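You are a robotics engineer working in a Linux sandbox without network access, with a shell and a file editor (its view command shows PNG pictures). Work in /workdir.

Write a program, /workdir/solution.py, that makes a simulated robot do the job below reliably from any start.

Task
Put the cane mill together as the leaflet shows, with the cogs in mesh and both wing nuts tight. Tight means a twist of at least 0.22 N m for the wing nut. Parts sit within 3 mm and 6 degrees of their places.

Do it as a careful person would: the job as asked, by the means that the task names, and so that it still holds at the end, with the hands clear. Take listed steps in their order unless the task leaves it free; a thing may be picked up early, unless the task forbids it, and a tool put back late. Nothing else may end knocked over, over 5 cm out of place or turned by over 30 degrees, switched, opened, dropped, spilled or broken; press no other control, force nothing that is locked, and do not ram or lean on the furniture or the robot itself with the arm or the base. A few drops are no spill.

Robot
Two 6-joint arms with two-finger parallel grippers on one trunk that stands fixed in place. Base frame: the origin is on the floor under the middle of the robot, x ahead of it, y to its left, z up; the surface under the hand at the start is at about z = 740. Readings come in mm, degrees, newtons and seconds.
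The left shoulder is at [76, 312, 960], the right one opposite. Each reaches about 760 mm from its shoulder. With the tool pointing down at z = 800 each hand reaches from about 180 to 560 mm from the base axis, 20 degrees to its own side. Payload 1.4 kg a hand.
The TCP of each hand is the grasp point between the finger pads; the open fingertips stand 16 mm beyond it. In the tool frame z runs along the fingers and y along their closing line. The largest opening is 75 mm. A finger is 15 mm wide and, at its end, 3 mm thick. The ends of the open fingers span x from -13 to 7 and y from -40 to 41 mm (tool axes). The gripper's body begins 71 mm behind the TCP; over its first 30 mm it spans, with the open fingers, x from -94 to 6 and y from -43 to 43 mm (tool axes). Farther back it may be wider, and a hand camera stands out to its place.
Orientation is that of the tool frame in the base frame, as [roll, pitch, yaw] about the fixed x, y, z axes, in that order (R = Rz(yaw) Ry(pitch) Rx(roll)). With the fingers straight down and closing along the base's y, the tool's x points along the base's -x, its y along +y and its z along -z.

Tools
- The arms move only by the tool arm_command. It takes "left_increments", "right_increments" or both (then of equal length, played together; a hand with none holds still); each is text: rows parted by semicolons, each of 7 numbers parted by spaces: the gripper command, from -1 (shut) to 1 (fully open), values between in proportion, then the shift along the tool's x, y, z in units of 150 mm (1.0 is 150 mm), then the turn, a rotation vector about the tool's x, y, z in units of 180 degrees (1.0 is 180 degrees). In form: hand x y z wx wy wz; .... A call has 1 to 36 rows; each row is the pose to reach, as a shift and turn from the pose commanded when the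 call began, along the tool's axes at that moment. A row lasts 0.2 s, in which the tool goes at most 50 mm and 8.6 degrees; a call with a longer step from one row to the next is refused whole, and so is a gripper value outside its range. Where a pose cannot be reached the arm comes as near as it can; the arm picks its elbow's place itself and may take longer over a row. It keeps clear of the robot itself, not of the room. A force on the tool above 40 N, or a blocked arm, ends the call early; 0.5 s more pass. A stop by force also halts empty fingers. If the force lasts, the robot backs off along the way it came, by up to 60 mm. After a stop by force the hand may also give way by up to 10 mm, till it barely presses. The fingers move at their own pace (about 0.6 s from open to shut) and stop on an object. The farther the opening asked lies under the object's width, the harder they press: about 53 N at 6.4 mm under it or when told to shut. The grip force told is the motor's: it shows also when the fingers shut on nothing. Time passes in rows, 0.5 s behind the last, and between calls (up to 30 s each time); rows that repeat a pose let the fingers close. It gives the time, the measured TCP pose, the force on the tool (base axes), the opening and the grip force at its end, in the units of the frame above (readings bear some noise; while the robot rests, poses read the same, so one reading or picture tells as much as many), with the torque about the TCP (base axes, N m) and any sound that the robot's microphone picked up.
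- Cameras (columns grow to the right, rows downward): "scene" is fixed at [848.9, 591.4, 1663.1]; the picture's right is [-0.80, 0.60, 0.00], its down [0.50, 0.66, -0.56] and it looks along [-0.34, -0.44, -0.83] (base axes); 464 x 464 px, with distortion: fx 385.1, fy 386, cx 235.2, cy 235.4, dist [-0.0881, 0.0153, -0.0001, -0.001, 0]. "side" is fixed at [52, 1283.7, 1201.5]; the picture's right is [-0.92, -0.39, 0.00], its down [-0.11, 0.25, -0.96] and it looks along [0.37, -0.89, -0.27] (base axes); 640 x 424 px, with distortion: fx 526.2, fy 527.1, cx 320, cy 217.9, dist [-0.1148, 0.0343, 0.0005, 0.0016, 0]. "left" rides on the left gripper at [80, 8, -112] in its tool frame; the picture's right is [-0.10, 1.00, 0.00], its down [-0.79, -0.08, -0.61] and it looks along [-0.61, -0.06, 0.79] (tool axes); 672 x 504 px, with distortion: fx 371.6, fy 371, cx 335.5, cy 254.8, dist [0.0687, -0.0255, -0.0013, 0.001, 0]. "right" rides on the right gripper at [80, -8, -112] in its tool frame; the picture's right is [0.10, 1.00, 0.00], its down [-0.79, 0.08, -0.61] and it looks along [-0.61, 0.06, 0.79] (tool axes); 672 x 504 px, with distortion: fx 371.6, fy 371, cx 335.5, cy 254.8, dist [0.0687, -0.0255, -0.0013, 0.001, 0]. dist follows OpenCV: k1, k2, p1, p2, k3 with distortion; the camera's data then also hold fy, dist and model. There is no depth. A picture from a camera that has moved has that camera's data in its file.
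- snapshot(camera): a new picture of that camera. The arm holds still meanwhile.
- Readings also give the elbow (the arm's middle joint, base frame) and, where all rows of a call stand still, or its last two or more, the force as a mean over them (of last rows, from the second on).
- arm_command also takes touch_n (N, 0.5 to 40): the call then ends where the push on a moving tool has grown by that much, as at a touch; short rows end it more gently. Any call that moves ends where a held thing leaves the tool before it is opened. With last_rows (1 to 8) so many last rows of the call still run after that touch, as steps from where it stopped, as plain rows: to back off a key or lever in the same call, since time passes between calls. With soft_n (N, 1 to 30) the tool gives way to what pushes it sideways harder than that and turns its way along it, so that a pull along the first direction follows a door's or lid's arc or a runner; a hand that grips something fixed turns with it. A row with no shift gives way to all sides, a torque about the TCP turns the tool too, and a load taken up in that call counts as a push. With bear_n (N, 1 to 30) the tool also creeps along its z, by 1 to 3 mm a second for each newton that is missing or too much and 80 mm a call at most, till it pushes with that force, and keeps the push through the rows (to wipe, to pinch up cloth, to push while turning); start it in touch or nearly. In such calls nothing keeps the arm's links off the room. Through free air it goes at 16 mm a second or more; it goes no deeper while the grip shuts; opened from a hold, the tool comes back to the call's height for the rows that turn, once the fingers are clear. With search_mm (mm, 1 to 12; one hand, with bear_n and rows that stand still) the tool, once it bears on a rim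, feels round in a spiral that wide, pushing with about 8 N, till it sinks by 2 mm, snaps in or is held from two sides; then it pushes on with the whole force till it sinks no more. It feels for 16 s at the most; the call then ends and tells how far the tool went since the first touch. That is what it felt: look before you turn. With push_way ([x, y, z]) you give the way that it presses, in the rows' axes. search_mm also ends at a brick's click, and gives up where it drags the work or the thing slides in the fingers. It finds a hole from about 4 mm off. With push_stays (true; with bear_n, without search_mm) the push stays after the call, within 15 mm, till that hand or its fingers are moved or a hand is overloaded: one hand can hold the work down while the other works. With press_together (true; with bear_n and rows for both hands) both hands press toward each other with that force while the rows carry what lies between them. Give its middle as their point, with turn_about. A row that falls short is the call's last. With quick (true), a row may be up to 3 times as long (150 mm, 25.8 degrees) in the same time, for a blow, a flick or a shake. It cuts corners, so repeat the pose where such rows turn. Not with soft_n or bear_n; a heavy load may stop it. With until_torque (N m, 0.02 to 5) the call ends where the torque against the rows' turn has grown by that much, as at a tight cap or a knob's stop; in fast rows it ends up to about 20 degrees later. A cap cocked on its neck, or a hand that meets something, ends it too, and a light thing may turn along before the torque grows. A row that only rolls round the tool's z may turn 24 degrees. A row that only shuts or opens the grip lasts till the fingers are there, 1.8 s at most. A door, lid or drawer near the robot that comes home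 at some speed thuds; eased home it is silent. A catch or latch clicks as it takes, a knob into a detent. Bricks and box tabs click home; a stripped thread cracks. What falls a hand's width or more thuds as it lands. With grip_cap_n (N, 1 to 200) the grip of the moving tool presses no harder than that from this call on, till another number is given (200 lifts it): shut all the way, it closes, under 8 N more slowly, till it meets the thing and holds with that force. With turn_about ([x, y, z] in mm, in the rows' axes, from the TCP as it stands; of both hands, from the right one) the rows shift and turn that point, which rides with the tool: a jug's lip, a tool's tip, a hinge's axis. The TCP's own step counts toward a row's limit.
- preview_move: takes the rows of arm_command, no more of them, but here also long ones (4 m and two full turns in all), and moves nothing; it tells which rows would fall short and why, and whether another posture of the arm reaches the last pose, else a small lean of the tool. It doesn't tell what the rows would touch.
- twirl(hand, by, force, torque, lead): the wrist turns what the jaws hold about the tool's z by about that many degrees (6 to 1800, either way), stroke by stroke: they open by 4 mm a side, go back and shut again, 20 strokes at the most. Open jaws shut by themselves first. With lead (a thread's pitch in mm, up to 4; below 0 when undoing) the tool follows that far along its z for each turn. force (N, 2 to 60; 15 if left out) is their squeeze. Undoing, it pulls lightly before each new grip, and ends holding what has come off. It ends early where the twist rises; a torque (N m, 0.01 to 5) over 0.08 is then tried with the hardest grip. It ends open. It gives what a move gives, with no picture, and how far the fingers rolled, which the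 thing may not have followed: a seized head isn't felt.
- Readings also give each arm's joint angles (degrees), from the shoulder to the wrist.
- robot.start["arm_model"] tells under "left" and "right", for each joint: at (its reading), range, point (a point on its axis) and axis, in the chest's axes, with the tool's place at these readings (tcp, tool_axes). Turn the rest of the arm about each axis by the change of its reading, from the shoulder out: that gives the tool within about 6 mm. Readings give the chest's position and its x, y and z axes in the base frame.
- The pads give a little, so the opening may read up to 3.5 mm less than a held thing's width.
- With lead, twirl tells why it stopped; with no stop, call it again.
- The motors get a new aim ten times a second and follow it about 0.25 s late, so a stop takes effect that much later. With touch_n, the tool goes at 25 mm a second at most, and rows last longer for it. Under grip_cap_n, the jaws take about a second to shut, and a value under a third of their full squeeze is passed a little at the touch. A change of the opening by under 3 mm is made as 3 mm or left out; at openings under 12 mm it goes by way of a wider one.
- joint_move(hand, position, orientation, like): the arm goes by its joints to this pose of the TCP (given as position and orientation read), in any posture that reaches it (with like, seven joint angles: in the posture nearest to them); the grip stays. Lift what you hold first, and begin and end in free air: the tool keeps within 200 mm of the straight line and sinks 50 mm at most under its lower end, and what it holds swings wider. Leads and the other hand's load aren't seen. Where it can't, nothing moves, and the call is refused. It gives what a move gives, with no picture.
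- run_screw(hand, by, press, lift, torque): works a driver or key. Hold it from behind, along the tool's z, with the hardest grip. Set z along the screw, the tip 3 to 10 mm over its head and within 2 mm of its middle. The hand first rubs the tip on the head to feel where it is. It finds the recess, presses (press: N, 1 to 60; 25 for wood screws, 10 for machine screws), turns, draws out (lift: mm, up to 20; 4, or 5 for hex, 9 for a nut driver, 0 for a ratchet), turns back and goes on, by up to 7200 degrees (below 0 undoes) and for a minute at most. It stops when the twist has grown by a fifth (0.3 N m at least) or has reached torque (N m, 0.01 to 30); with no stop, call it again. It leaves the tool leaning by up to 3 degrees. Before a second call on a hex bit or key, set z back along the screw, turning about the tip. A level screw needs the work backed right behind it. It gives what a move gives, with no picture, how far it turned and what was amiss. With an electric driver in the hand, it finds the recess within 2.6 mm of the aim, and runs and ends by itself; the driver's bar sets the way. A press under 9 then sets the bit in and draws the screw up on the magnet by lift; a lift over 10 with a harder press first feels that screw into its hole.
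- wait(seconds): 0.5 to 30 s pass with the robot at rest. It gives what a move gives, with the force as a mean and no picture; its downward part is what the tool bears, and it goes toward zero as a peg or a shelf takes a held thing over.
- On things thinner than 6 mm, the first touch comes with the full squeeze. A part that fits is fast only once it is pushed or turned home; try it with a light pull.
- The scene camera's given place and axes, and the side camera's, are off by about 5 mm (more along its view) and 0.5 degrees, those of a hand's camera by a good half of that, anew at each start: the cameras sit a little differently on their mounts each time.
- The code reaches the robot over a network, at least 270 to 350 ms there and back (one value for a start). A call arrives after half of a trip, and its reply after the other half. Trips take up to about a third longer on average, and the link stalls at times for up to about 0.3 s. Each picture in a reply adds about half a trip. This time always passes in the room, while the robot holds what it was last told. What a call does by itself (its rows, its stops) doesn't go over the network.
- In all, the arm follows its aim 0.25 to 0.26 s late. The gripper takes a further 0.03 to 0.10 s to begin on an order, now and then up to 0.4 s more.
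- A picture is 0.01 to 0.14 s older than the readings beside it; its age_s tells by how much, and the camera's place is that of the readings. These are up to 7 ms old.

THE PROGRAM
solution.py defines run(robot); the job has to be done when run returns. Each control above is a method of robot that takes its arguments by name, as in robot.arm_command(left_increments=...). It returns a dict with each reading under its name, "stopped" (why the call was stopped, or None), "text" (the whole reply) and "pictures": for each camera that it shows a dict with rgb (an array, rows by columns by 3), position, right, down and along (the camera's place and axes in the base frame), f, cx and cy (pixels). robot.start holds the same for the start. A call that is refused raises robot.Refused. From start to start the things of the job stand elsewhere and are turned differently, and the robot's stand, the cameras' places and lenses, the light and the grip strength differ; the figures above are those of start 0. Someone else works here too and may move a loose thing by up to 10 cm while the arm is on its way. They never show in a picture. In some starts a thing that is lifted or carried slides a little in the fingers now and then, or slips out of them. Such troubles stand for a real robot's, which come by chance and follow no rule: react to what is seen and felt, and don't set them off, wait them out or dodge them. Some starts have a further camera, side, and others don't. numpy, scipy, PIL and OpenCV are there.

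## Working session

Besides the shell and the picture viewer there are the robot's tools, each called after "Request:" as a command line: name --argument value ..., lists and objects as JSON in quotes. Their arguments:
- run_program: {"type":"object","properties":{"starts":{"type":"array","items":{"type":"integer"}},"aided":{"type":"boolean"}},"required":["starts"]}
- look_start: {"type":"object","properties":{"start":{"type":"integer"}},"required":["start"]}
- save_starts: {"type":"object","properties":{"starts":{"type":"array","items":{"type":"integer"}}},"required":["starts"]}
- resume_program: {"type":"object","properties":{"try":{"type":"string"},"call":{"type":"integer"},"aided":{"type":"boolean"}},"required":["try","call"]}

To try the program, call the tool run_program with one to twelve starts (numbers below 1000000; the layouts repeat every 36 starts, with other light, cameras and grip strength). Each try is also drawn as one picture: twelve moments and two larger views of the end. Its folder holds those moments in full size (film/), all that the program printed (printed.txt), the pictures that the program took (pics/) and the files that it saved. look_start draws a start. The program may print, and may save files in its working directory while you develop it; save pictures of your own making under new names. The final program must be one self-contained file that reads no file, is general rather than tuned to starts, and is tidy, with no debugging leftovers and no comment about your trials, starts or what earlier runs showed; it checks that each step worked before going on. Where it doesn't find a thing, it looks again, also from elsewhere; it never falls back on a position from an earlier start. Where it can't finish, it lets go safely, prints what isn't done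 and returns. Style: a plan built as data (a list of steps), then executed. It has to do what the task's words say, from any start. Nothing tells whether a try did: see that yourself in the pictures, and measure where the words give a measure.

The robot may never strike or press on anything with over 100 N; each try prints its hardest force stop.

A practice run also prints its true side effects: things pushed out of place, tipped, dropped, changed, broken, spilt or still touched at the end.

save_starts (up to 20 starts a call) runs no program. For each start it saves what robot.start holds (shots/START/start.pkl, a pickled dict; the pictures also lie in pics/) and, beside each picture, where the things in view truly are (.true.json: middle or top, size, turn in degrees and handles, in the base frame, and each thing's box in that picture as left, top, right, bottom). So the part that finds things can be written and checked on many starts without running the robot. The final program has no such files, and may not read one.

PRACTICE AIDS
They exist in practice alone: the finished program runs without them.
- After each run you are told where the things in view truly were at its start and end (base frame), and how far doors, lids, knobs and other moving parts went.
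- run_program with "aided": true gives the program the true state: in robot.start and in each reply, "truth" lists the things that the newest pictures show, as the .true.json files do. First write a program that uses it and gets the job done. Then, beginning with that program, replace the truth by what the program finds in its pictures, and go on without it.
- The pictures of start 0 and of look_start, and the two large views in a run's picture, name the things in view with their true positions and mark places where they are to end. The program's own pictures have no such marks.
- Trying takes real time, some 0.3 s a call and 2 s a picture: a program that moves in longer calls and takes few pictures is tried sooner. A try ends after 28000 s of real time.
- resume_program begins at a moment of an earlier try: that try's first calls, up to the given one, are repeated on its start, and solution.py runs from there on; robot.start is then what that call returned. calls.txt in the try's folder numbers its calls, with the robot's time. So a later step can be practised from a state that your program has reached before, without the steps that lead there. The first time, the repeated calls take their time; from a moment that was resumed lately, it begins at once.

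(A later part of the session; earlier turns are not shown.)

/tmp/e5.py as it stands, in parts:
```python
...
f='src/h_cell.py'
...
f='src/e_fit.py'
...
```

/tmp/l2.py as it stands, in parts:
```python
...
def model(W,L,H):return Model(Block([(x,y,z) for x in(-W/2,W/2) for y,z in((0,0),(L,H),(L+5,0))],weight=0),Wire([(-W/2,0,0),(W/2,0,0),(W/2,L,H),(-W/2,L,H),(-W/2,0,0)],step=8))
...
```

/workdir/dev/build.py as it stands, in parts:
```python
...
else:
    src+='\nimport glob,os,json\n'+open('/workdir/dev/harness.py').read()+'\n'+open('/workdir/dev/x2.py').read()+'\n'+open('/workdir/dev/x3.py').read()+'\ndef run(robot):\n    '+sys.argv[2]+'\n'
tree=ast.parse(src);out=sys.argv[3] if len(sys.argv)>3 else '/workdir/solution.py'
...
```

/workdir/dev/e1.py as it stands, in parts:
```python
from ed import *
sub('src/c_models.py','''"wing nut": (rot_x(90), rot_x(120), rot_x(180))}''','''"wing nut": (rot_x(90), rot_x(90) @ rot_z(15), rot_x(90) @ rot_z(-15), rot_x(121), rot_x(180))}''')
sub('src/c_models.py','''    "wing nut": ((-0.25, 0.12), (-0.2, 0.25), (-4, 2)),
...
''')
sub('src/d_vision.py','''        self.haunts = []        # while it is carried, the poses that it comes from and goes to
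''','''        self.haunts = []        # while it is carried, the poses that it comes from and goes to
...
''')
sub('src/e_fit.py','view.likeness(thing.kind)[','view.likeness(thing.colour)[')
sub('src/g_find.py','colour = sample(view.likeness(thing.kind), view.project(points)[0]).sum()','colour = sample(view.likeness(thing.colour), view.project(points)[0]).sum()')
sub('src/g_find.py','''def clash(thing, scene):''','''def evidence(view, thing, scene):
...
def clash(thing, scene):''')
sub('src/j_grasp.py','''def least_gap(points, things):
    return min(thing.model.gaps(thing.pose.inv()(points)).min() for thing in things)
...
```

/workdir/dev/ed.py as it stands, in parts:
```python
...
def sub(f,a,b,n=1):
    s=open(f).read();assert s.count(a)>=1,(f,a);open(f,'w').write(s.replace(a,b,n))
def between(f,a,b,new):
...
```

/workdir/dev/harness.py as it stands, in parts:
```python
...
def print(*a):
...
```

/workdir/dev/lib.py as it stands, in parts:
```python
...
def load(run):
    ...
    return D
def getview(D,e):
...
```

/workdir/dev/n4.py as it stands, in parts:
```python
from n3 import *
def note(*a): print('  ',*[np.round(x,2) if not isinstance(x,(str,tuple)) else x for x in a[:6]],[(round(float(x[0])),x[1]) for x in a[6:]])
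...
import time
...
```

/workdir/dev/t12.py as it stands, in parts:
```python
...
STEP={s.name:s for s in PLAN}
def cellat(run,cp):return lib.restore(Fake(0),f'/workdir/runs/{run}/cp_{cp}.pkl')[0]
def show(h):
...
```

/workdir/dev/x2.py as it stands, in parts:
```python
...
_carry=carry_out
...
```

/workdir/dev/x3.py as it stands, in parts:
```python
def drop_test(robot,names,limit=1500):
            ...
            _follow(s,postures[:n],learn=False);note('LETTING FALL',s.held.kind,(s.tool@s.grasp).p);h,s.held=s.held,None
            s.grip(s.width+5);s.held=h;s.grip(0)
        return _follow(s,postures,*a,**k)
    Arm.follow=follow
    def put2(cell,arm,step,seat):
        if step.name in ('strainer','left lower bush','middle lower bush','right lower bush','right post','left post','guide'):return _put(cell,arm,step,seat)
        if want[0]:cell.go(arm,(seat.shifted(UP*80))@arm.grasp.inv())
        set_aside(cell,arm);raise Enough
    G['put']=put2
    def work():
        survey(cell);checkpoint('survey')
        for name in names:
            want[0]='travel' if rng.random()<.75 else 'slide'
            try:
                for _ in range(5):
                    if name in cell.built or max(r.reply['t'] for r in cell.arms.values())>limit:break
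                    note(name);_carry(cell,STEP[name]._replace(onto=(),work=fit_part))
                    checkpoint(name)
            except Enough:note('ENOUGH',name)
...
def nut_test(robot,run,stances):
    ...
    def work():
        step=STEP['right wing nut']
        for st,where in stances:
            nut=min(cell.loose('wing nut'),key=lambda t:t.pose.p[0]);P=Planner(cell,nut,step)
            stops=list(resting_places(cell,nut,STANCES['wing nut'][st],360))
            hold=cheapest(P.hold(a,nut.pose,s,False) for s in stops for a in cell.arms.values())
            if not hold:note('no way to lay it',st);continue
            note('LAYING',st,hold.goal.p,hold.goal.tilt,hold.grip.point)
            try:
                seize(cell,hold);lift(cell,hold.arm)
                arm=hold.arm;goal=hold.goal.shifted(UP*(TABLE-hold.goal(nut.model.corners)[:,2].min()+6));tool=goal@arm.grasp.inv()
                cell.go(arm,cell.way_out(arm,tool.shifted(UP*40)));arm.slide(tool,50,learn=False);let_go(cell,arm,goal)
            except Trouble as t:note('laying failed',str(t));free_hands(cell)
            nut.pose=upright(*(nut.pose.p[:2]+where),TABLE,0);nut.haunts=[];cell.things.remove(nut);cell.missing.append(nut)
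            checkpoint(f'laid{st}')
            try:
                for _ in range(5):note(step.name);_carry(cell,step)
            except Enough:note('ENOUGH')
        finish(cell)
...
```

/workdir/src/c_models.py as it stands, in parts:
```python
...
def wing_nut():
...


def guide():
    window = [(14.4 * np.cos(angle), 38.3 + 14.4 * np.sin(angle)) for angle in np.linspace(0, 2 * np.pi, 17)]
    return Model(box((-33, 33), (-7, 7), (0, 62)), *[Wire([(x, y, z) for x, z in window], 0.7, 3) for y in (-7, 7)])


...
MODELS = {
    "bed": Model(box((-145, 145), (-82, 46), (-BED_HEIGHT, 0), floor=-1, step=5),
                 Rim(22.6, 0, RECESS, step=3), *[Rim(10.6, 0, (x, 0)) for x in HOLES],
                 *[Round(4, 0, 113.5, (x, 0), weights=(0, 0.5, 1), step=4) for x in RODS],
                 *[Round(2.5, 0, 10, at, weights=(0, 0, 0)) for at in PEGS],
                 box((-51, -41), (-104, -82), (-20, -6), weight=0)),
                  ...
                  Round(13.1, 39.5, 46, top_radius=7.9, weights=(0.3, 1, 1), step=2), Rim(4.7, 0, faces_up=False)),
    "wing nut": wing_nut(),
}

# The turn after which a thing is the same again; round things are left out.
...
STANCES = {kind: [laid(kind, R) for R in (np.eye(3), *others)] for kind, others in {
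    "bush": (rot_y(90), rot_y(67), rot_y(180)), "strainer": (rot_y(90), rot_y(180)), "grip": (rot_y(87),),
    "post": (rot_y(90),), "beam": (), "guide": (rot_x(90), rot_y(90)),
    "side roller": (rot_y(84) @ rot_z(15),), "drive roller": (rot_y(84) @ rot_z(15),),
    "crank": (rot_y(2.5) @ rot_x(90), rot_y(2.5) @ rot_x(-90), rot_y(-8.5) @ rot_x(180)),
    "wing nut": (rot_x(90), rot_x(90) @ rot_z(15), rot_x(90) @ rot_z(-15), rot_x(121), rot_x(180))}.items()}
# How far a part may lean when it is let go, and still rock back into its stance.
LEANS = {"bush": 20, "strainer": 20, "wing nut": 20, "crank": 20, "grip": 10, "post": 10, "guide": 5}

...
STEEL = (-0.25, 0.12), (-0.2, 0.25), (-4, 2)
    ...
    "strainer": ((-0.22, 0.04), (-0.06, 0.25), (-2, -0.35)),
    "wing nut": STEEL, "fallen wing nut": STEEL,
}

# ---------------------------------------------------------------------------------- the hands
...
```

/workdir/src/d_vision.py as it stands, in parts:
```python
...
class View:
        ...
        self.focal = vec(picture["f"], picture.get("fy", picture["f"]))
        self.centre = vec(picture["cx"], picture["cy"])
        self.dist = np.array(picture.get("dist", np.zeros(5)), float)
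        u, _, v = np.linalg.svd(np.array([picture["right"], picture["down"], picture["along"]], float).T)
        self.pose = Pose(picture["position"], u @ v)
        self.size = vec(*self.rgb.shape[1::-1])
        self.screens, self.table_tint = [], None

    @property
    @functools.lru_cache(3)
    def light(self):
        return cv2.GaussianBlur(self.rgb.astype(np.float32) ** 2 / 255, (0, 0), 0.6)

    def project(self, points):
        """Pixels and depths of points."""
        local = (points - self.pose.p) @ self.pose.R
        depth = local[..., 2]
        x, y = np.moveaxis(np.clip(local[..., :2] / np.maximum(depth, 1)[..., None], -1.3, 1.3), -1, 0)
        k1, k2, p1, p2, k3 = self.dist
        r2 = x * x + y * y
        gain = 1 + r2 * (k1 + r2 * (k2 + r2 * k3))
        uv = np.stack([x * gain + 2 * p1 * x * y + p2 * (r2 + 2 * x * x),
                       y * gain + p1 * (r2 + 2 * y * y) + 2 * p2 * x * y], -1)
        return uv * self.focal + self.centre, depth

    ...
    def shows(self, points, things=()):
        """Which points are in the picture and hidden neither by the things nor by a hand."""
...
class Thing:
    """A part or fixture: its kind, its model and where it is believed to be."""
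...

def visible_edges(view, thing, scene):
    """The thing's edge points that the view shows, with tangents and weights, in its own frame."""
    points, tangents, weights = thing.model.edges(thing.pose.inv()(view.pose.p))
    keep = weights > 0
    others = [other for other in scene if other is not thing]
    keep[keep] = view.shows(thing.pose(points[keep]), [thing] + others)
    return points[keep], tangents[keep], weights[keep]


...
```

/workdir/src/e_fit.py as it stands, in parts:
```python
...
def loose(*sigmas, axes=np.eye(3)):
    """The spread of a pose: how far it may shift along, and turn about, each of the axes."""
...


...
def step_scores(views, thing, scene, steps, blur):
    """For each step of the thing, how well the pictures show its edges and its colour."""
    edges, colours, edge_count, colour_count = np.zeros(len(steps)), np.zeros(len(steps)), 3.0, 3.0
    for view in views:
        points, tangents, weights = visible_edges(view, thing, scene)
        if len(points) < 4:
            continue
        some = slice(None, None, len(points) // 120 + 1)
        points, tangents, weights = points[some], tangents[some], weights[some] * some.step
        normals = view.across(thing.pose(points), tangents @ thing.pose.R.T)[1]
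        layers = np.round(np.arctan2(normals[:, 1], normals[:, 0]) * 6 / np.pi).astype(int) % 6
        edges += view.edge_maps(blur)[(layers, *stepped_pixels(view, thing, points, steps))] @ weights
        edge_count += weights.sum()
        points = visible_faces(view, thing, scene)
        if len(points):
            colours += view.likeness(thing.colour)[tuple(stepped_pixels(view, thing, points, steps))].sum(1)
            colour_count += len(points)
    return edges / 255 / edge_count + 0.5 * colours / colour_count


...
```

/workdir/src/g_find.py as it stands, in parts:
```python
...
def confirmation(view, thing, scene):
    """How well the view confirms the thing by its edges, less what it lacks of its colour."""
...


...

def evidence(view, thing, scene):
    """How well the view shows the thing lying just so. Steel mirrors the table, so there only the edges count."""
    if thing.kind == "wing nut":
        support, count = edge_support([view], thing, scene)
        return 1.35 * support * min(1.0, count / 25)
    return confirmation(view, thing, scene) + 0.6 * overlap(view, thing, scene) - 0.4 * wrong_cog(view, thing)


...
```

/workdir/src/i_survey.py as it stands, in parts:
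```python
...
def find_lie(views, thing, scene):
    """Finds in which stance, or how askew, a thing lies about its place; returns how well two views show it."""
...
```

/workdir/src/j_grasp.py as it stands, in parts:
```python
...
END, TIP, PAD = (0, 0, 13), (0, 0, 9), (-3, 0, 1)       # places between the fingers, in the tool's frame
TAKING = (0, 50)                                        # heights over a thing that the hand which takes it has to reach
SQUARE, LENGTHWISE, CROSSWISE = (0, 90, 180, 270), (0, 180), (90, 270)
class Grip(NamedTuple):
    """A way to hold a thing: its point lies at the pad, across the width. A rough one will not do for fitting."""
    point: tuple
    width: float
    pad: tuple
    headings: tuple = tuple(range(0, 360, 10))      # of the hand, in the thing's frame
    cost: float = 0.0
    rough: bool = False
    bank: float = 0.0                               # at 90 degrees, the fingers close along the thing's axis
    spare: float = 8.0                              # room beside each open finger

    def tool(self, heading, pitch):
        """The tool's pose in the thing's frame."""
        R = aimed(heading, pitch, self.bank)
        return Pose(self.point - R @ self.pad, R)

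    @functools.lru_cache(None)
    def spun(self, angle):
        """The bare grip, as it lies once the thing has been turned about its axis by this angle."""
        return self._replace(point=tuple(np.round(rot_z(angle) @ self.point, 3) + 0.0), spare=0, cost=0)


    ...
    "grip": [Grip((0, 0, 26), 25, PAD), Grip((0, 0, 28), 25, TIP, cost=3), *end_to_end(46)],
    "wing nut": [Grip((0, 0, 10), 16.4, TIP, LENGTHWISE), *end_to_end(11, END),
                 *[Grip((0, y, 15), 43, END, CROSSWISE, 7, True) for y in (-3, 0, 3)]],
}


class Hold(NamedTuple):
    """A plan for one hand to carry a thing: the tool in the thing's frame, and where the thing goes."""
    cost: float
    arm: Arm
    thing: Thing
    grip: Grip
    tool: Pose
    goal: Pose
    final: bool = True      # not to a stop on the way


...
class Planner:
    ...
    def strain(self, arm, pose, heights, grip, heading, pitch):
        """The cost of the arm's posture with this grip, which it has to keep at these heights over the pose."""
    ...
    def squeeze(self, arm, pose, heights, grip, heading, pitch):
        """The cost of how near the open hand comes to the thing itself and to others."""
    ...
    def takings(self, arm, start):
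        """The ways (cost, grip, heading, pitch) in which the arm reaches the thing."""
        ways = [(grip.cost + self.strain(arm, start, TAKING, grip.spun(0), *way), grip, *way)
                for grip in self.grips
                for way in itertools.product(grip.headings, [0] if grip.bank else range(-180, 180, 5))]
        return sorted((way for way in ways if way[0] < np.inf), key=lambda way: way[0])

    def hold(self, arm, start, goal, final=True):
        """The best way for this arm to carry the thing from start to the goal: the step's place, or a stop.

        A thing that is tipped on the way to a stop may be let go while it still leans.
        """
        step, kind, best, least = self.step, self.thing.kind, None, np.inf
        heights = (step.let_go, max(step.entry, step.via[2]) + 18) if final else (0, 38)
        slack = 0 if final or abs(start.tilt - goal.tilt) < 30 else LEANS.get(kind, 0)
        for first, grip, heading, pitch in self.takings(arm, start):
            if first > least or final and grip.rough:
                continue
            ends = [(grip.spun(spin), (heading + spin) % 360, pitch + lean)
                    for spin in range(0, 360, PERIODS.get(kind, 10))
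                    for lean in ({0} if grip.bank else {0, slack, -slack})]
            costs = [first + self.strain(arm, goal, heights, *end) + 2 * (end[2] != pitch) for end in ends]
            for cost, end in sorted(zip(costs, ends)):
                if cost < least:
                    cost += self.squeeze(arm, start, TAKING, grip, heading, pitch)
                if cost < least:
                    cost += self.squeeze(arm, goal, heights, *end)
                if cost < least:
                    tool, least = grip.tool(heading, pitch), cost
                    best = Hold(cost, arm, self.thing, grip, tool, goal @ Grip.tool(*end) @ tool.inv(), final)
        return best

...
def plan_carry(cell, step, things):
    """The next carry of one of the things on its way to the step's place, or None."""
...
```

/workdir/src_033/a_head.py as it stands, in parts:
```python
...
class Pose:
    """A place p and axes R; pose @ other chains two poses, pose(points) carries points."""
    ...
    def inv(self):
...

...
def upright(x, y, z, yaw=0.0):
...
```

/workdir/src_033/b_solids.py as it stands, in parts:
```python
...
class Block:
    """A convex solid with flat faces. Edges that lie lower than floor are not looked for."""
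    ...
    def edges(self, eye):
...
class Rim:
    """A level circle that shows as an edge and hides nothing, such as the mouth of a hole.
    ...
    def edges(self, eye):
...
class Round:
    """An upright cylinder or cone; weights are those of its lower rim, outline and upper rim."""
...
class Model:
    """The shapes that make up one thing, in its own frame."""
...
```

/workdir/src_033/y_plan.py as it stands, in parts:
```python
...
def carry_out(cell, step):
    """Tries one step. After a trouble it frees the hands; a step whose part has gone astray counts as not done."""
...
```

View /workdir/dev/m0.png

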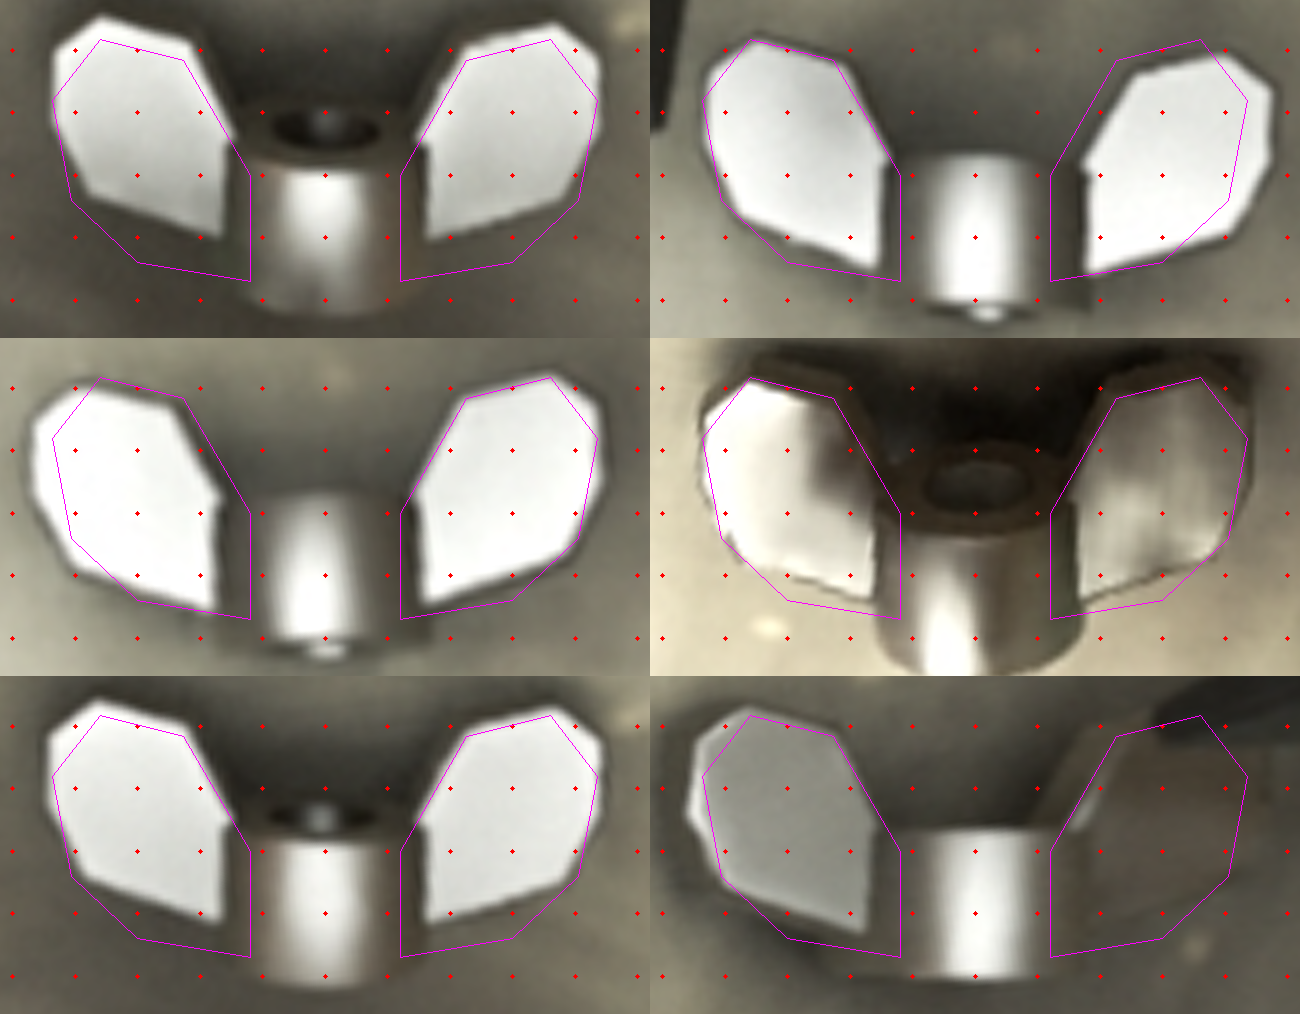

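```bash
cd /workdir/dev; cat > e2.py <<'E'
from ed import *
sub('src/c_models.py','''def guide():''','''def fallen_wing_nut():
    outline = [(7.2, 2.8), (7.2, 11.4), (11.3, 19), (18.2, 20.9), (21.8, 17.8), (21.7, 12.5), (19, 6.5)]
    wings = [Block([(side * x, y, z) for x, z in outline for y in (-2.2, 2.2)], weight=0.7, step=1.5) for side in (-1, 1)]
    return Model(Round(8.2, 0, 11, weights=(0.5, 0.3, 0.5), step=1.5), Rim(4.45, 11, weight=0.4, step=1.5),
                 Rim(4.45, 0, weight=0.4, step=1.5, faces_up=False), *wings)


def guide():''')
sub('src/c_models.py','''    "wing nut": wing_nut(),
''','''    "wing nut": wing_nut(),
    "fallen wing nut": fallen_wing_nut(),
''')
sub('src/c_models.py','"wing nut": 20,','"wing nut": 30,')
between('src/d_vision.py','''    @property
    def colour(self):''','def visible_edges','''    @property
    def looks(self):
        """Its kind to a camera, and the model of its edges. A wing nut shows its dark bore only while it stands."""
        if self.kind == "wing nut" and self.pose.tilt > 45:
            return "fallen wing nut", MODELS["fallen wing nut"]
        return self.kind, self.model


''')
sub('src/d_vision.py','''    points, tangents, weights = thing.model.edges(thing.pose.inv()(view.pose.p))
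''','''    points, tangents, weights = thing.looks[1].edges(thing.pose.inv()(view.pose.p))
''')
sub('src/d_vision.py','''    keep[keep] = view.shows(thing.pose(points[keep]), [thing] + others)''','''    keep[keep] = view.shows(thing.pose(points[keep]), [Thing(thing.kind, thing.pose, thing.looks[1])] + others)''')
sub('src/e_fit.py','thing.colour','thing.looks[0]');sub('src/g_find.py','thing.colour','thing.looks[0]')
between('src/g_find.py','def evidence(','    return confirmation(view, thing, scene) + 0.6','''def evidence(view, thing, scene):
    """How well the view shows the thing lying just so. Steel mirrors the table, so it makes no patch of colour."""
    if thing.kind == "wing nut":
        return 1.35 * confirmation(view, thing, scene)
''')
# grips
sub('src/j_grasp.py','''    spare: float = 8.0                              # room beside each open finger
''','''    spare: float = 8.0                              # room beside each open finger
    skew: float = 0.0                               # how far off its heading the hand may take the thing
''')
between('src/j_grasp.py','''    "wing nut": [Grip((0, 0, 10)''','}\n\n\nclass Hold','''    "wing nut": [Grip((0, 0, 10), 16.4, TIP, LENGTHWISE),
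                 *[Grip((0, 0, z), 43, pad, CROSSWISE, cost, True, skew=15)
                   for z, pad, cost in ((14, TIP, 7), (11, TIP, 8), (13, END, 20))]],
''')
sub('src/j_grasp.py','''        ways = [(grip.cost + self.strain(arm, start, TAKING, grip.spun(0), *way), grip, *way)
                for grip in self.grips
                for way in itertools.product(grip.headings, [0] if grip.bank else range(-180, 180, 5))]''','''        ways = [(grip.cost + self.strain(arm, start, TAKING, grip.spun(0), heading + skew, pitch), grip, heading, skew, pitch)
                for grip in self.grips for heading in grip.headings for skew in {0, grip.skew, -grip.skew}
                for pitch in ([0] if grip.bank else range(-180, 180, 5))]''')
sub('src/j_grasp.py','(cost, grip, heading, pitch) in which','(cost, grip, heading, skew, pitch) in which')
sub('src/j_grasp.py','for first, grip, heading, pitch in self.takings','for first, grip, heading, skew, pitch in self.takings')
sub('src/j_grasp.py','cost += self.squeeze(arm, start, TAKING, grip, heading, pitch)','cost += self.squeeze(arm, start, TAKING, grip, heading + skew, pitch)')
sub('src/j_grasp.py','tool, least = grip.tool(heading, pitch), cost','tool, least = grip.tool(heading + skew, pitch), cost')
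E
python3 e2.py; cat > n8.py <<'E'
from lib import *
import multiprocessing as mp,lib
D=load('034_start149');S=pickle.load(open('/workdir/runs/032_start149/cp_survey.pkl','rb'))
scene=[Thing(d['kind'],Pose(*d['pose'][1:])) for d in S['things'] if d['kind']!='wing nut' or d['pose'][1][1]>-350]
X=[]
for l in open(D['dir']+'/notes.txt'):
    if 'examined' in l: X.append((int(l.split()[0]),[float(x) for x in l.split('[')[1].split(']')[0].split()]))
def one(x):
    c,p=x;i=[k for k,e in enumerate(D['views']) if e['call']==c][0];V=[getview(D,e) for e in D['views'][i-1:i+1]]
    out=[]
    lib.note=lambda *a:out.append(a)
    t=Thing('wing nut',upright(p[0]+4,p[1]-3,740,0));m=find_lie(V,t,scene);a=out[0]
    print(c,'TRUE ' if p[0]<400 else 'false',round(m,2),t.pose.p,'tilt %.0f roll %.0f'%(t.pose.tilt,np.degrees(np.arcsin(t.pose.R[2,0]))),t.pose.R[:,2],[round(evidence(v,t,scene),2) for v in V],[(round(f[0]),f[1]) for f in a[6:10]],flush=True)
with mp.Pool(2) as P:P.map(one,[x for x in X if x[0] in(58,77,93,115,156,177,194,215,235,239,329,258,262,274,290,294,298,302,312,324)],1)
E
time python3 n8.py; time python3 n4.py | grep -v examined
```

```text
77 TRUE  0.5 [384.73  43.05 744.54] tilt 90 roll -15 [-0.88 -0.47  0.  ] [np.float64(0.52), np.float64(0.19)] [(47, 90), (47, 90), (47, 88), (46, 90)]
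58 TRUE  0.67 [369.49  40.5  750.42] tilt 122 roll 1 [-0.72  0.46 -0.52] [np.float64(0.64), np.float64(0.25)] [(66, 122), (62, 121), (62, 122), (62, 122)]
115 TRUE  0.6 [374.39  42.99 741.86] tilt 90 roll 15 [-0.56 -0.83 -0.01] [np.float64(0.62), np.float64(0.35)] [(60, 90), (55, 90), (55, 92), (55, 97)]
93 TRUE  0.55 [379.52  45.48 751.59] tilt 121 roll 0 [-0.64 -0.57 -0.51] [np.float64(0.59), np.float64(0.49)] [(55, 121), (49, 121), (49, 121), (48, 121)]
156 TRUE  0.63 [377.46  40.8  743.51] tilt 90 roll 15 [-0.55 -0.84 -0.01] [np.float64(0.65), np.float64(0.2)] [(63, 90), (63, 90), (63, 90), (63, 90)]
177 TRUE  0.67 [364.75  53.72 743.08] tilt 91 roll 15 [-0.46 -0.89 -0.01] [np.float64(0.68), np.float64(0.29)] [(67, 91), (66, 91), (62, 92), (62, 93)]
194 TRUE  0.52 [389.93  61.4  747.57] tilt 90 roll -15 [ 0.78 -0.62  0.  ] [np.float64(0.5), np.float64(0.54)] [(51, 90), (48, 90), (45, 90), (45, 90)]
215 TRUE  0.63 [362.39  50.47 742.68] tilt 91 roll 15 [-0.33 -0.94 -0.01] [np.float64(0.67), np.float64(0.3)] [(63, 91), (58, 92), (58, 94), (58, 93)]
235 TRUE  0.5 [366.07  50.44 748.3 ] tilt 90 roll -15 [-0.3  -0.95 -0.  ] [np.float64(0.46), np.float64(0.54)] [(50, 90), (47, 92), (46, 91), (46, 93)]
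239 TRUE  0.51 [367.09  50.41 746.91] tilt 90 roll -15 [-0.29 -0.96 -0.  ] [np.float64(0.55), np.float64(0.3)] [(51, 90), (47, 90), (44, 91), (44, 91)]
258 false 0.23 [ 671.89 -246.98  749.34] tilt 90 roll -0 [ 0.94  0.34 -0.  ] [np.float64(0.19), np.float64(0.11)] [(22, 90), (22, 90), (21, 180), (21, 121)]
262 false 0.24 [ 682.14 -224.64  758.19] tilt 180 roll 0 [ 0. -0. -1.] [np.float64(0.26), np.float64(0.2)] [(23, 90), (21, 90), (21, 90), (19, 159)]
274 false 0.27 [ 609.29 -227.17  718.5 ] tilt 45 roll 27 [ 0.7  -0.02  0.71] [np.float64(0.35), np.float64(0.31)] [(26, 90), (25, 121), (25, 90), (25, 121)]
294 false 0.25 [ 696.75 -246.17  764.3 ] tilt 169 roll -11 [-0.13 -0.14 -0.98] [np.float64(0.11), np.float64(0.2)] [(24, 170), (22, 90), (21, 90), (21, 90)]
290 false 0.31 [ 690.39 -263.39  764.63] tilt 180 roll 0 [ 0. -0. -1.] [np.float64(0.33), np.float64(0.25)] [(29, 90), (27, 68), (27, 90), (27, 174)]
298 false 0.28 [ 628.77 -246.06  743.89] tilt 114 roll 5 [ 0.08 -0.91 -0.4 ] [np.float64(0.25), np.float64(0.39)] [(26, 90), (26, 180), (26, 114), (25, 180)]
302 false 0.23 [ 605.14 -243.09  758.76] tilt 180 roll -0 [ 0. -0. -1.] [np.float64(0.29), np.float64(0.15)] [(21, 180), (21, 90), (21, 121), (21, 121)]
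312 false 0.35 [572.22 -95.36 754.93] tilt 90 roll -0 [ 0.9   0.44 -0.  ] [np.float64(0.5), np.float64(0.11)] [(34, 87), (32, 84), (30, 100), (29, 104)]
324 false 0.33 [ 698.94 -271.52  753.96] tilt 90 roll 0 [-0.63  0.78 -0.  ] [np.float64(0.27), np.float64(0.31)] [(26, 85), (26, 90), (25, 90), (25, 121)]
329 TRUE  0.49 [366.57  50.06 747.35] tilt 90 roll -15 [-0.3  -0.95 -0.  ] [np.float64(0.43), np.float64(0.14)] [(49, 90), (45, 92), (44, 90), (44, 90)]
(444, 446) 0.36 roll -2.0 18
(467, 470) 0.61 roll -15.0 12
(474, 476) 0.68 roll -15.0 12
(483, 485) 0.64 roll -15.0 11
     pin 464 0.61 [-6.38 -1.36  6.31 -0.06 -0.    0.21];     pin 464 0.61 [-6.35 -1.3   5.99 -0.06  0.01  0.32];     pin 464 0.61 [-6.38 -1.36  6.43 -0.06 -0.    0.22];
     pin 467 0.45 [-1.18 -1.88 -2.21  0.03  0.01 -0.32];     pin 467 0.46 [-1.24 -2.08 -2.5   0.03  0.01 -0.67];     pin 467 0.46 [-1.29 -1.67 -1.51  0.05  0.   -0.75];
     pin 470 0.49 [0.93 0.06 0.63 0.02 0.   0.61];     pin 470 0.5 [ 1.35  0.03  0.24  0.   -0.    0.56];     pin 470 0.49 [0.53 0.08 1.   0.01 0.01 0.54];
     pin 474 0.51 [ 0.36 -1.21  0.2  -0.    0.01 -0.89];     pin 474 0.5 [ 1.77 -3.13 -2.61 -0.01  0.   -2.76];     pin 474 0.5 [-1.57  0.4   3.02 -0.    0.02 -0.89];
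     pin 480 0.53 [-1.36  4.74 -0.27 -0.01 -0.    0.46];     pin 480 0.53 [-1.38  4.36  0.05 -0.03 -0.    0.43];     pin 480 0.53 [-1.33  5.22 -0.71  0.01 -0.01  0.34];
     pin 483 0.44 [ 0.13 -0.74 -0.75  0.04  0.   -0.6 ];     pin 483 0.43 [ 0.67 -1.96 -2.38  0.03  0.01 -0.78];     pin 483 0.44 [-0.3   0.35  0.64  0.04  0.01 -0.38];
     pin 485 0.51 [ 0.93  0.03  0.35 -0.03 -0.03  0.07];     pin 485 0.51 [ 1.35 -0.03 -0.05 -0.02 -0.03  0.09];     pin 485 0.51 [ 0.44  0.13  0.83 -0.01 -0.02  0.15];
(449, 451) 0.61 roll 0.0 11
(467, 470) 0.1 roll -0.0 10
real	2m27.488s
user	4m37.795s
sys	0m1.753s

real	1m18.586s
user	1m18.078s
sys	0m0.451s
```

```bash
cd /workdir/dev; sed -i 's/return 1.35 \* confirmation/return 1.6 * confirmation/' ../src/g_find.py; cat > n6.py <<'E'
from t12 import *
import multiprocessing as mp
def dry(c,step,rng,t):
    o=[]
    for k in range(6):
        h=plan_carry(c,step,[t]);o.append(show(h)+(' t%.0f'%h.goal.tilt if h else ''))
        if not h or h.final:break
        g=h.goal;yaw=np.degrees(np.arctan2(g.R[1,0],g.R[0,0]))
        t.pose=upright(*g.p[:2]+rng.normal(0,2.5,2),740,yaw+rng.normal(0,3))@STANCES['wing nut'][0 if g.tilt<40 else 4 if g.tilt>105 else rng.choice((2,3))]
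    return ' | '.join(o)
def one(a):
    st,k=a;c=cellat('032_start149','beam');rng=np.random.default_rng(st*10+k);t=c.loose('wing nut')[0]
    t.pose=upright(*[(372,44),(430,-360),(600,-170),(400,300)][k],740,rng.uniform(0,360))@STANCES['wing nut'][st];t0=time.time()
    print(st,t.pose.p,t.pose.R[:,2],dry(c,STEP['right wing nut'],rng,t),'%.0fs'%(time.time()-t0),flush=True)
with mp.Pool(2) as P:P.map(one,[(st,k) for st in (2,3,4,5) for k in range(4) if st<5 or k<2],1)
E
time python3 n6.py
```

```text
2 [ 430.  -360.   748.2] [-0.98 -0.19  0.  ] (0, 0, 14) r p30>-30 h11>148 c26.4 to [364.  49.] 71 t30 | (0, 0, 10) r p25>25 h76>68 c9.0 DONE t0 4s
2 [372.   44.  748.2] [0.98 0.19 0.  ] (0, 0, 14) l p10>10 h11>-62 c43.3 to [361.  55.] 28 t90 | (0, 0, 14) r p30>-30 h119>148 c28.0 to [362.  43.] 71 t30 | (0, 0, 10) r p25>25 h69>68 c8.7 DONE t0 25s
2 [ 600.  -170.   748.2] [0.74 0.67 0.  ] (0, 0, 14) r p25>25 h42>58 c48.3 to [360.  37.] 148 t90 | (0, 0, 11) l p-10>50 h56>-32 c29.4 to [363.  42.] 71 t30 | (0, 0, 10) r p25>25 h75>68 c8.9 DONE t0 25s
2 [400.  300.  748.2] [-0.94  0.35  0.  ] (0, 0, 14) l p45>-15 h-20>-92 c29.0 to [370.  38.] -169 t30 | (0, 0, 10) r p20>20 h4>68 c9.6 DONE t0 5s
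3 [ 430.  -360.   748.2] [-0.57 -0.82  0.  ] (0, 0, 14) r p30>-30 h55>148 c27.8 to [364.  49.] 45 t30 | (0, 0, 10) r p25>25 h42>68 c8.1 DONE t0 5s
3 [ 600.  -170.   748.2] [ 0.85 -0.53  0.  ] NONE 20s
3 [372.   44.  748.2] [ 1.   -0.09  0.  ] (0, 0, 14) l p10>10 h-5>-62 c42.7 to [361.  55.] 28 t90 | (0, 0, 14) l p-10>50 h-62>-32 c25.7 to [362.  43.] 71 t30 | (0, 0, 10) r p25>25 h75>68 c9.0 DONE t0 27s
3 [400.  300.  748.2] [0.35 0.94 0.  ] (0, 0, 14) l p-15>45 h70>-32 c24.8 to [364.  49.] 45 t30 | (0, 0, 10) r p25>25 h45>68 c8.0 DONE t0 5s
4 [372.   44.  752.6] [-0.85  0.11 -0.52] (0, 0, 11) r p1>-0 h-7>58 c45.1 to [370.  53.] -32 t120 | (0, 0, 11) r p1>-0 h60>58 c44.5 to [379.  46.] -32 t120 | (0, 0, 11) r p1>-0 h57>58 c44.4 to [378.  48.] -32 t120 | (0, 0, 11) r p1>-0 h56>58 c44.4 to [372.  47.] -32 t120 | (0, 0, 11) r p1>-0 h59>58 c44.3 to [371.  45.] -32 t120 | (0, 0, 11) r p1>-0 h54>58 c44.3 to [375.  53.] -32 t120 133s
4 [ 430.  -360.   752.6] [-0.24 -0.82 -0.52] (0, 0, 11) r p1>-0 h73>58 c45.3 to [370.  53.] -32 t120 | (0, 0, 11) r p1>-0 h60>58 c44.5 to [379.  46.] -32 t120 | (0, 0, 11) r p1>-0 h58>58 c44.5 to [378.  48.] -32 t120 | (0, 0, 11) r p1>-0 h54>58 c44.3 to [372.  47.] -32 t120 | (0, 0, 11) r p1>-0 h61>58 c44.4 to [371.  45.] -32 t120 | (0, 0, 11) r p1>-0 h64>58 c44.4 to [375.  53.] -32 t120 131s
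4 [ 600.  -170.   752.6] [-0.85 -0.13 -0.52] (0, 0, 11) r p31>-0 h9>58 c44.6 to [371.  54.] -32 t90 | (0, 0, 14) l p-15>45 h-119>-32 c25.1 to [362.  43.] 71 t30 | (0, 0, 10) r p25>25 h70>68 c8.7 DONE t0 26s
4 [400.  300.  752.6] [-0.7   0.49 -0.52] (0, 0, 11) l p1>-0 h-35>58 c45.8 to [370.  53.] -32 t120 | (0, 0, 11) r p1>-0 h55>58 c44.4 to [379.  46.] -32 t120 | (0, 0, 11) r p1>-0 h58>58 c44.5 to [378.  48.] -32 t120 | (0, 0, 11) r p1>-0 h62>58 c44.4 to [372.  47.] -32 t120 | (0, 0, 11) r p1>-0 h56>58 c44.3 to [371.  45.] -32 t120 | (0, 0, 11) r p1>-0 h58>58 c44.3 to [375.  53.] -32 t120 135s
5 [372.   44.  760.8] [-0. -0. -1.] (0, 0, 11) r p45>-15 h28>118 c49.0 to [362.  53.] 21 t120 | (0, 0, 11) l p-1>0 h-74>-62 c44.3 to [350.  47.] 28 t120 | (0, 0, 11) l p-1>0 h-60>-62 c44.0 to [349.  48.] 28 t120 | (0, 0, 11) l p-1>0 h-61>-92 c44.8 to [368.  48.] -2 t120 | (0, 0, 11) r p1>-0 h87>58 c44.7 to [371.  45.] -32 t120 | (0, 0, 11) r p1>-0 h53>58 c44.2 to [375.  53.] -32 t120 135s
5 [ 430.  -360.   760.8] [-0. -0. -1.] (0, 0, 11) r p-15>45 h54>58 c50.8 to [361.  38.] -24 t120 | (0, 0, 11) r p1>-0 h70>58 c44.5 to [379.  46.] -32 t120 | (0, 0, 11) r p1>-0 h56>58 c44.4 to [378.  48.] -32 t120 | (0, 0, 11) r p6>5 h55>58 c44.4 to [372.  47.] -32 t120 | (0, 0, 11) r p1>-0 h59>58 c44.3 to [371.  45.] -32 t120 | (0, 0, 11) r p1>-0 h54>58 c44.3 to [375.  53.] -32 t120 136s
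real	7m41.350s
user	13m24.712s
sys	0m0.436s
```

```bash
cd /workdir/dev; sed -i 's/abs(start.tilt - goal.tilt) < 30 else/abs(start.tilt - goal.tilt) < 40 else/' ../src/j_grasp.py; python3 - <<'E'
from ed import *
sub('dev/x3.py','''for _ in range(5):note(step.name);_carry(cell,step)
            except Enough:note('ENOUGH')''','''for _ in range(3):note(step.name);carry_out(cell,step)
            except Enough:note('ENOUGH')''')
sub('dev/x3.py','''    G['put']=put2
    def work():
        step=STEP['right wing nut']''','''    G['put']=put2;G['LIMIT']=600;_ex=examine
    def ex2(cell,thing):
        if max(r.reply['t'] for r in cell.arms.values())>720:raise KeyError('practice time is up')
        return _ex(cell,thing)
    G['examine']=ex2
    def work():
        step=STEP['right wing nut']''')
E
python3 build.py dev "nut_test(robot,'032_start149',[(1,(10,-10)),(1,(-20,60))])"
```

```text
2695 lines
```

Request:
resume_program --try "032_start149" --call 38

```text
start 149: the program ran to its end; ended at 777 s after 199 calls; force stops 0; side effects: none; picture: runs/035_start149/film.png
truly, at the start (base frame, mm): brass bush middle [567.0, 302.0, 749.0], turned -85.0 degrees; brass bush middle [471.0, 307.0, 749.0], turned -55.0 degrees; brass bush middle [640.0, 315.0, 749.0], turned -106.0 degrees; brass bush middle [396.0, 448.0, 749.0], turned -106.0 degrees; brass bush middle [497.0, 389.0, 749.0], turned -71.0 degrees; brass bush middle [575.0, 349.0, 749.0], turned -79.0 degrees; long drive roller middle [506.0, 227.0, 819.0], turned -91.0 degrees; side roller middle [418.0, 228.0, 803.0], turned -91.0 degrees; side roller middle [594.0, 225.0, 803.0], turned -91.0 degrees; mill post middle [403.0, 528.0, 781.0], turned -107.0 degrees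; mill post middle [473.0, 540.0, 781.0], turned -83.0 degrees; green top beam middle [553.0, -179.0, 749.0], turned 1.0 degrees; cane guide middle [685.0, -363.0, 771.0], turned -63.0 degrees; juice strainer middle [484.0, -365.0, 752.0], turned -69.0 degrees; red crank middle [626.0, -251.0, 761.0], turned 7.0 degrees; crank grip middle [584.0, -329.0, 763.0], turned -92.0 degrees
truly, at the end (base frame, mm): brass bush middle [567.0, 302.0, 749.0], turned -85.0 degrees; brass bush middle [471.0, 307.0, 749.0], turned -55.0 degrees; brass bush middle [640.0, 315.0, 749.0], turned -106.0 degrees; brass bush middle [396.0, 448.0, 749.0], turned -106.0 degrees; brass bush middle [497.0, 389.0, 749.0], turned -71.0 degrees; brass bush middle [575.0, 349.0, 749.0], turned -79.0 degrees; long drive roller middle [506.0, 227.0, 819.0], turned -91.0 degrees; side roller middle [418.0, 228.0, 803.0], turned -91.0 degrees; side roller middle [594.0, 225.0, 803.0], turned -91.0 degrees; mill post middle [403.0, 528.0, 781.0], turned -107.0 degrees; mill post middle [473.0, 540.0, 781.0], turned -83.0 degrees; green top beam middle [553.0, -179.0, 749.0], turned 1.0 degrees; cane guide middle [685.0, -363.0, 771.0], turned -63.0 degrees; juice strainer middle [484.0, -365.0, 752.0], turned -69.0 degrees; red crank middle [626.0, -251.0, 761.0], turned 7.0 degrees; crank grip middle [584.0, -329.0, 763.0], turned -92.0 degrees
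```

```bash
cd /workdir/runs/035_start149; cut -c1-170 notes.txt | head -120
```

```text
    38 102 LAYING 1 [374.6  52.6 740.9] 60.0 0.0 0.0 14.0
    40 108 far 0.5 [ 392.4 -448.6  739.8]
    42 110 near 0.5 [ 392.2 -447.9  739.5]
    51 135 right wing nut
    56 153 examined wing nut 0.7 [373.4  40.6 752. ] 120.9 [-0.5 -0.7 -0.5] 67.9 121.0 62.6 121.0 62.5 120.0 62.1 120.0 10.9 61.0 14.0 61.0 8.7 62.0
    56 153 plan False left 46.8 [ 2.4 -4.4 -8.7] 0.0 0.0 11.0
    58 190 far 0.5 [373.3  37.9 754.2]
    60 193 near 0.5 [373.7  37.7 754.2]
    67 207 took 42.8 [ 0.4  0.4 -1.6] [ 0.  -2.   0.2]
    70 217 down [ 0.3 -0.2  2. ] [ 0.  -0.2  0.1] F [-1.8  1.8  6.7]
    76 227 examined wing nut 0.9 [351.7  44.8 753. ] 121.3 [ 0.4 -0.8 -0.5] 92.6 121.0 91.7 121.0 86.8 121.0 86.8 121.0 28.0 58.0 19.5 56.0 17.4 59.0
    76 227 rests True [ 2.6 -3.2  5.1 27.9 14.1 -3.2]
    76 227 plan False left 45.3 [ 2.4 -4.4 -8.7] 0.0 0.0 11.0
    78 261 far 0.5 [351.4  44.  754.2]
    80 264 near 0.6 [352.5  43.7 753.8]
    86 277 took 42.7 [-0.2 -1.  -1.8] [ 0.  -0.9  0.3]
    89 284 down [-0.1 -0.3  0.7] [-0.1 -0.   0.2] F [-0.7  1.2  6.9]
    96 297 examined wing nut 0.6 [360.3  52.8 747.4] 90.1 [ 0.5 -0.9 -0. ] 59.3 90.0 57.5 90.0 56.5 91.0 56.2 90.0 21.1 90.0 26.5 90.0 24.1 89.0
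    96 297 rests True [ -2.7   0.2  -0.6   7.1 -12.9   0.1]
    96 297 plan False left 26.3 [ 6.5 -4.  -6.4] 0.0 0.0 14.0
    98 320 far 0.4 [359.6  50.  740.3]
    100 322 near 0.4 [359.1  49.9 744.6]
    105 333 took 42.1 [-0.2  0.3 -0.6] [0.3 1.3 0.6]
    108 344 down [ 0.6 -0.3 -1.6] [-0.1  0.1 -0.4] F [-2.6  1.   4. ]
    114 356 examined wing nut 0.9 [353.1  49.  740.9] 0.4 [-0.  0.  1.] 86.6 0.0 80.8 1.0 80.5 1.0 80.4 1.0 31.4 177.0 28.6 179.0 28.7 179.0
    114 356 rests True [ -6.5   6.4  -3.2 -15.2 -26.4   3.4]
    114 356 plan True right 8.9 [ 1.6  3.9 -9.1] 0.0 0.0 10.0
    117 391 far 0.6 [350.3  48.3 742.3]
    119 394 near 0.6 [349.6  48.1 742.4]
    125 407 took 15.7 [-0.5 -0.1 -1.2] [-2.  -0.  -1.8]
    128 413 down [ 3.7 -4.   1.1] [-0.7 -0.7 -0. ] F [-1.2 -1.3  6.7]
    131 416 rests True [-2.8 -1.9  2.   0.  -0.  -0.2]
    131 416 ENOUGH
    131 416 LAYING 1 [364.7  48.9 740.9] 60.0 0.0 0.0 14.0
    135 433 far 0.5 [368.6  40.2 741.1]
    137 436 near 0.4 [368.8  39.4 740.5]
    149 465 right wing nut
    153 473 examined wing nut 0.9 [367.1  37.3 753.8] 121.1 [-0.1 -0.9 -0.5] 93.6 121.0 92.8 121.0 88.0 121.0 87.7 121.0 29.5 58.0 15.2 58.0 15.6 58.0
    157 504 examined wing nut 0.8 [367.7  37.5 753.6] 121.5 [-0.1 -0.8 -0.5] 72.7 121.0 72.7 121.0 66.8 122.0 66.7 122.0 9.7 59.0 11.1 58.0 8.5 58.0
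    157 504 plan False left 45.4 [ 2.4 -4.4 -8.7] 0.0 0.0 14.0
    159 536 far 0.5 [367.3  35.  754.4]
    161 539 near 0.5 [368.1  35.  754.5]
    167 551 took 42.8 [ 0.4 -0.8 -1.1] [ 0.  -2.8 -0.9]
    170 560 down [ 1.4 -0.2  2.7] [ 0.  -0.3 -0.3] F [-1.4  1.2  9.2]
    176 571 examined wing nut 1.0 [352.6  44.1 752.6] 121.4 [ 0.4 -0.8 -0.5] 95.4 121.0 95.4 121.0 89.5 122.0 89.5 122.0 21.9 59.0 18.9 58.0 15.9 58.0
    176 571 rests True [ 3.4 -5.2  4.7 27.8 14.5 -1.3]
    176 571 plan False left 46.3 [-0.2 -5.  -8.7] 0.0 0.0 11.0
    178 606 far 0.5 [351.4  43.  754.5]
    180 609 near 0.5 [352.   42.2 754. ]
    188 625 took 42.8 [-0.2 -0.2 -1. ] [ 0.  -3.4  0.3]
    191 633 down [-1.8 -2.6  3.1] [-0.2  0.   0.1] F [-2.6  2.   7.7]
    198 647 examined wing nut 0.7 [371.9  56.9 747.3] 90.1 [-0.1 -1.  -0. ] 65.2 90.0 59.8 90.0 59.5 91.0 58.8 89.0 19.2 90.0 19.1 88.0 17.0 89.0
    198 647 rests True [-0.6  3.1 -0.6  0.8 15.1 -1.6]
    198 647 plan False left 26.0 [ 6.5 -4.  -6.4] 0.0 0.0 14.0
    200 673 far 0.4 [370.   53.7 744.6]
    202 676 near 0.3 [370.7  53.4 744.3]
    209 689 took 42.1 [-0.5 -0.3 -1.9] [-0.4  1.6 -0.8]
    212 700 down [ 0.9  1.1 -1.2] [ 0.  -0.   0.1] F [-0.6  1.6  5. ]
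    218 712 examined wing nut 0.8 [353.8  44.8 740.1] 0.5 [-0.  0.  1.] 82.4 0.0 77.0 1.0 76.9 1.0 76.7 1.0 28.7 178.0 24.4 179.0 23.8 177.0
    218 712 rests True [ -6.6   6.2  -4.  -16.5 -25.7  -1.2]
    218 712 plan True right 8.5 [ 1.6  3.9 -9.1] 0.0 0.0 10.0
    221 741 far 0.6 [350.9  45.1 741.1]
    223 744 near 0.6 [349.3  44.3 742.9]
    229 757 took 15.7 [ 0.9 -0.4 -1.6] [ 0.5 -0.  -0. ]
    232 765 down [ 3.2 -4.   1.1] [-0.6 -0.6 -0.2] F [-2.  -1.3  6.9]
    235 768 rests True [-3.2 -0.7  2.2  0.  -0.   0.4]
    235 768 ENOUGH
real 847 cpu 247 MB 337
```

```bash
cd /workdir/dev; python3 - <<'E'
from ed import *
sub('src/j_grasp.py','''        ways = [(grip.cost + self.strain(arm, start, TAKING, grip.spun(0), heading + skew, pitch), grip, heading, skew, pitch)
''','''        ways = [(grip.cost + self.strain(arm, start, TAKING, grip.spun(0), heading + skew, pitch),
                 grip, heading, skew, pitch)
''')
sub('src/c_models.py','''    wings = [Block([(side * x, y, z) for x, z in outline for y in (-2.2, 2.2)], weight=0.7, step=1.5) for side in (-1, 1)]
''','''    wings = [Block([(side * x, y, z) for x, z in outline for y in (-2.2, 2.2)], weight=0.7, step=1.5)
             for side in (-1, 1)]
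''')
sub('src/c_models.py','''def fallen_wing_nut():
''','''def fallen_wing_nut():
    """The same nut as it shows from the side, where the outline of its wings tells most."""
''')
sub('src/c_models.py','''    "wing nut": STEEL, "fallen wing nut": STEEL,
''','''    "wing nut": STEEL,
    "fallen wing nut": STEEL,
''')
E
python3 build.py clean; awk 'length>120' ../solution.py; diff -r src_033 ../src | head -150; cat t6.py | head -20
```

```text
undefined set()
never used {'_eye', 'run', '_', '__call__', '__matmul__'}
unused in edges {'_eye'}
long lines []
2488 lines
from fake import *
os.chdir('/tmp')
exec(open('/workdir/dev/harness.py').read());exec(open('/workdir/dev/x2.py').read());print=_print
FRICTION*=1e-6;STIFFNESS*=50
c=Cell(Counted(Fake(4)));c.bed=Thing('bed',upright(520,40,774,-90));c.things=[c.bed]+truth(4)+[Thing('wing nut',upright(330,-300-60*k,740,50*k)) for k in (0,1)];L,R=c.arms.values()
for a in (L,R):a.bias*=0;c.go(a,Pose((370,400*a.side,970),aimed(0,5)))
import lib;lib.pin_down=lambda *a:1;lib.fit=lambda *a:0;lib.find_held=lambda *a:0;lib.find_camera=lambda *a:0;lib.examine=lambda *a:1;lib.note=note;lib.checkpoint=checkpoint;lib.edge_support=lambda *a:(.7,99);lib.confirmation=lambda *a:.7;lib.search=lambda *a:0
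_g=Arm.grip
def grip(s,o,**k):_g(s,W[0] if o==0 else o)
Arm.grip=grip;W=[0];_t=seize
def seize(c,h):W[0]=h.grip.width;_t(c,h)
lib.seize=seize
_f=Arm.follow
def follow(s,*a,**k):
    r=_f(s,*a,**k)
    return 'x'*20+'torque' if 'until_torque' in k and not k['quick'] else r
Arm.follow=follow
Arm.press=lambda s,p:s.reply.update({s.name+"_moment":[0,0,-p.twist]}) if p.twist else s.sink(TIP,s.tool(TIP)[2]-4)
I=list(map(int,sys.argv[1:]))
for i,st in enumerate(PLAN[:max(I)+1]):diff: src_033: No such file or directory
```

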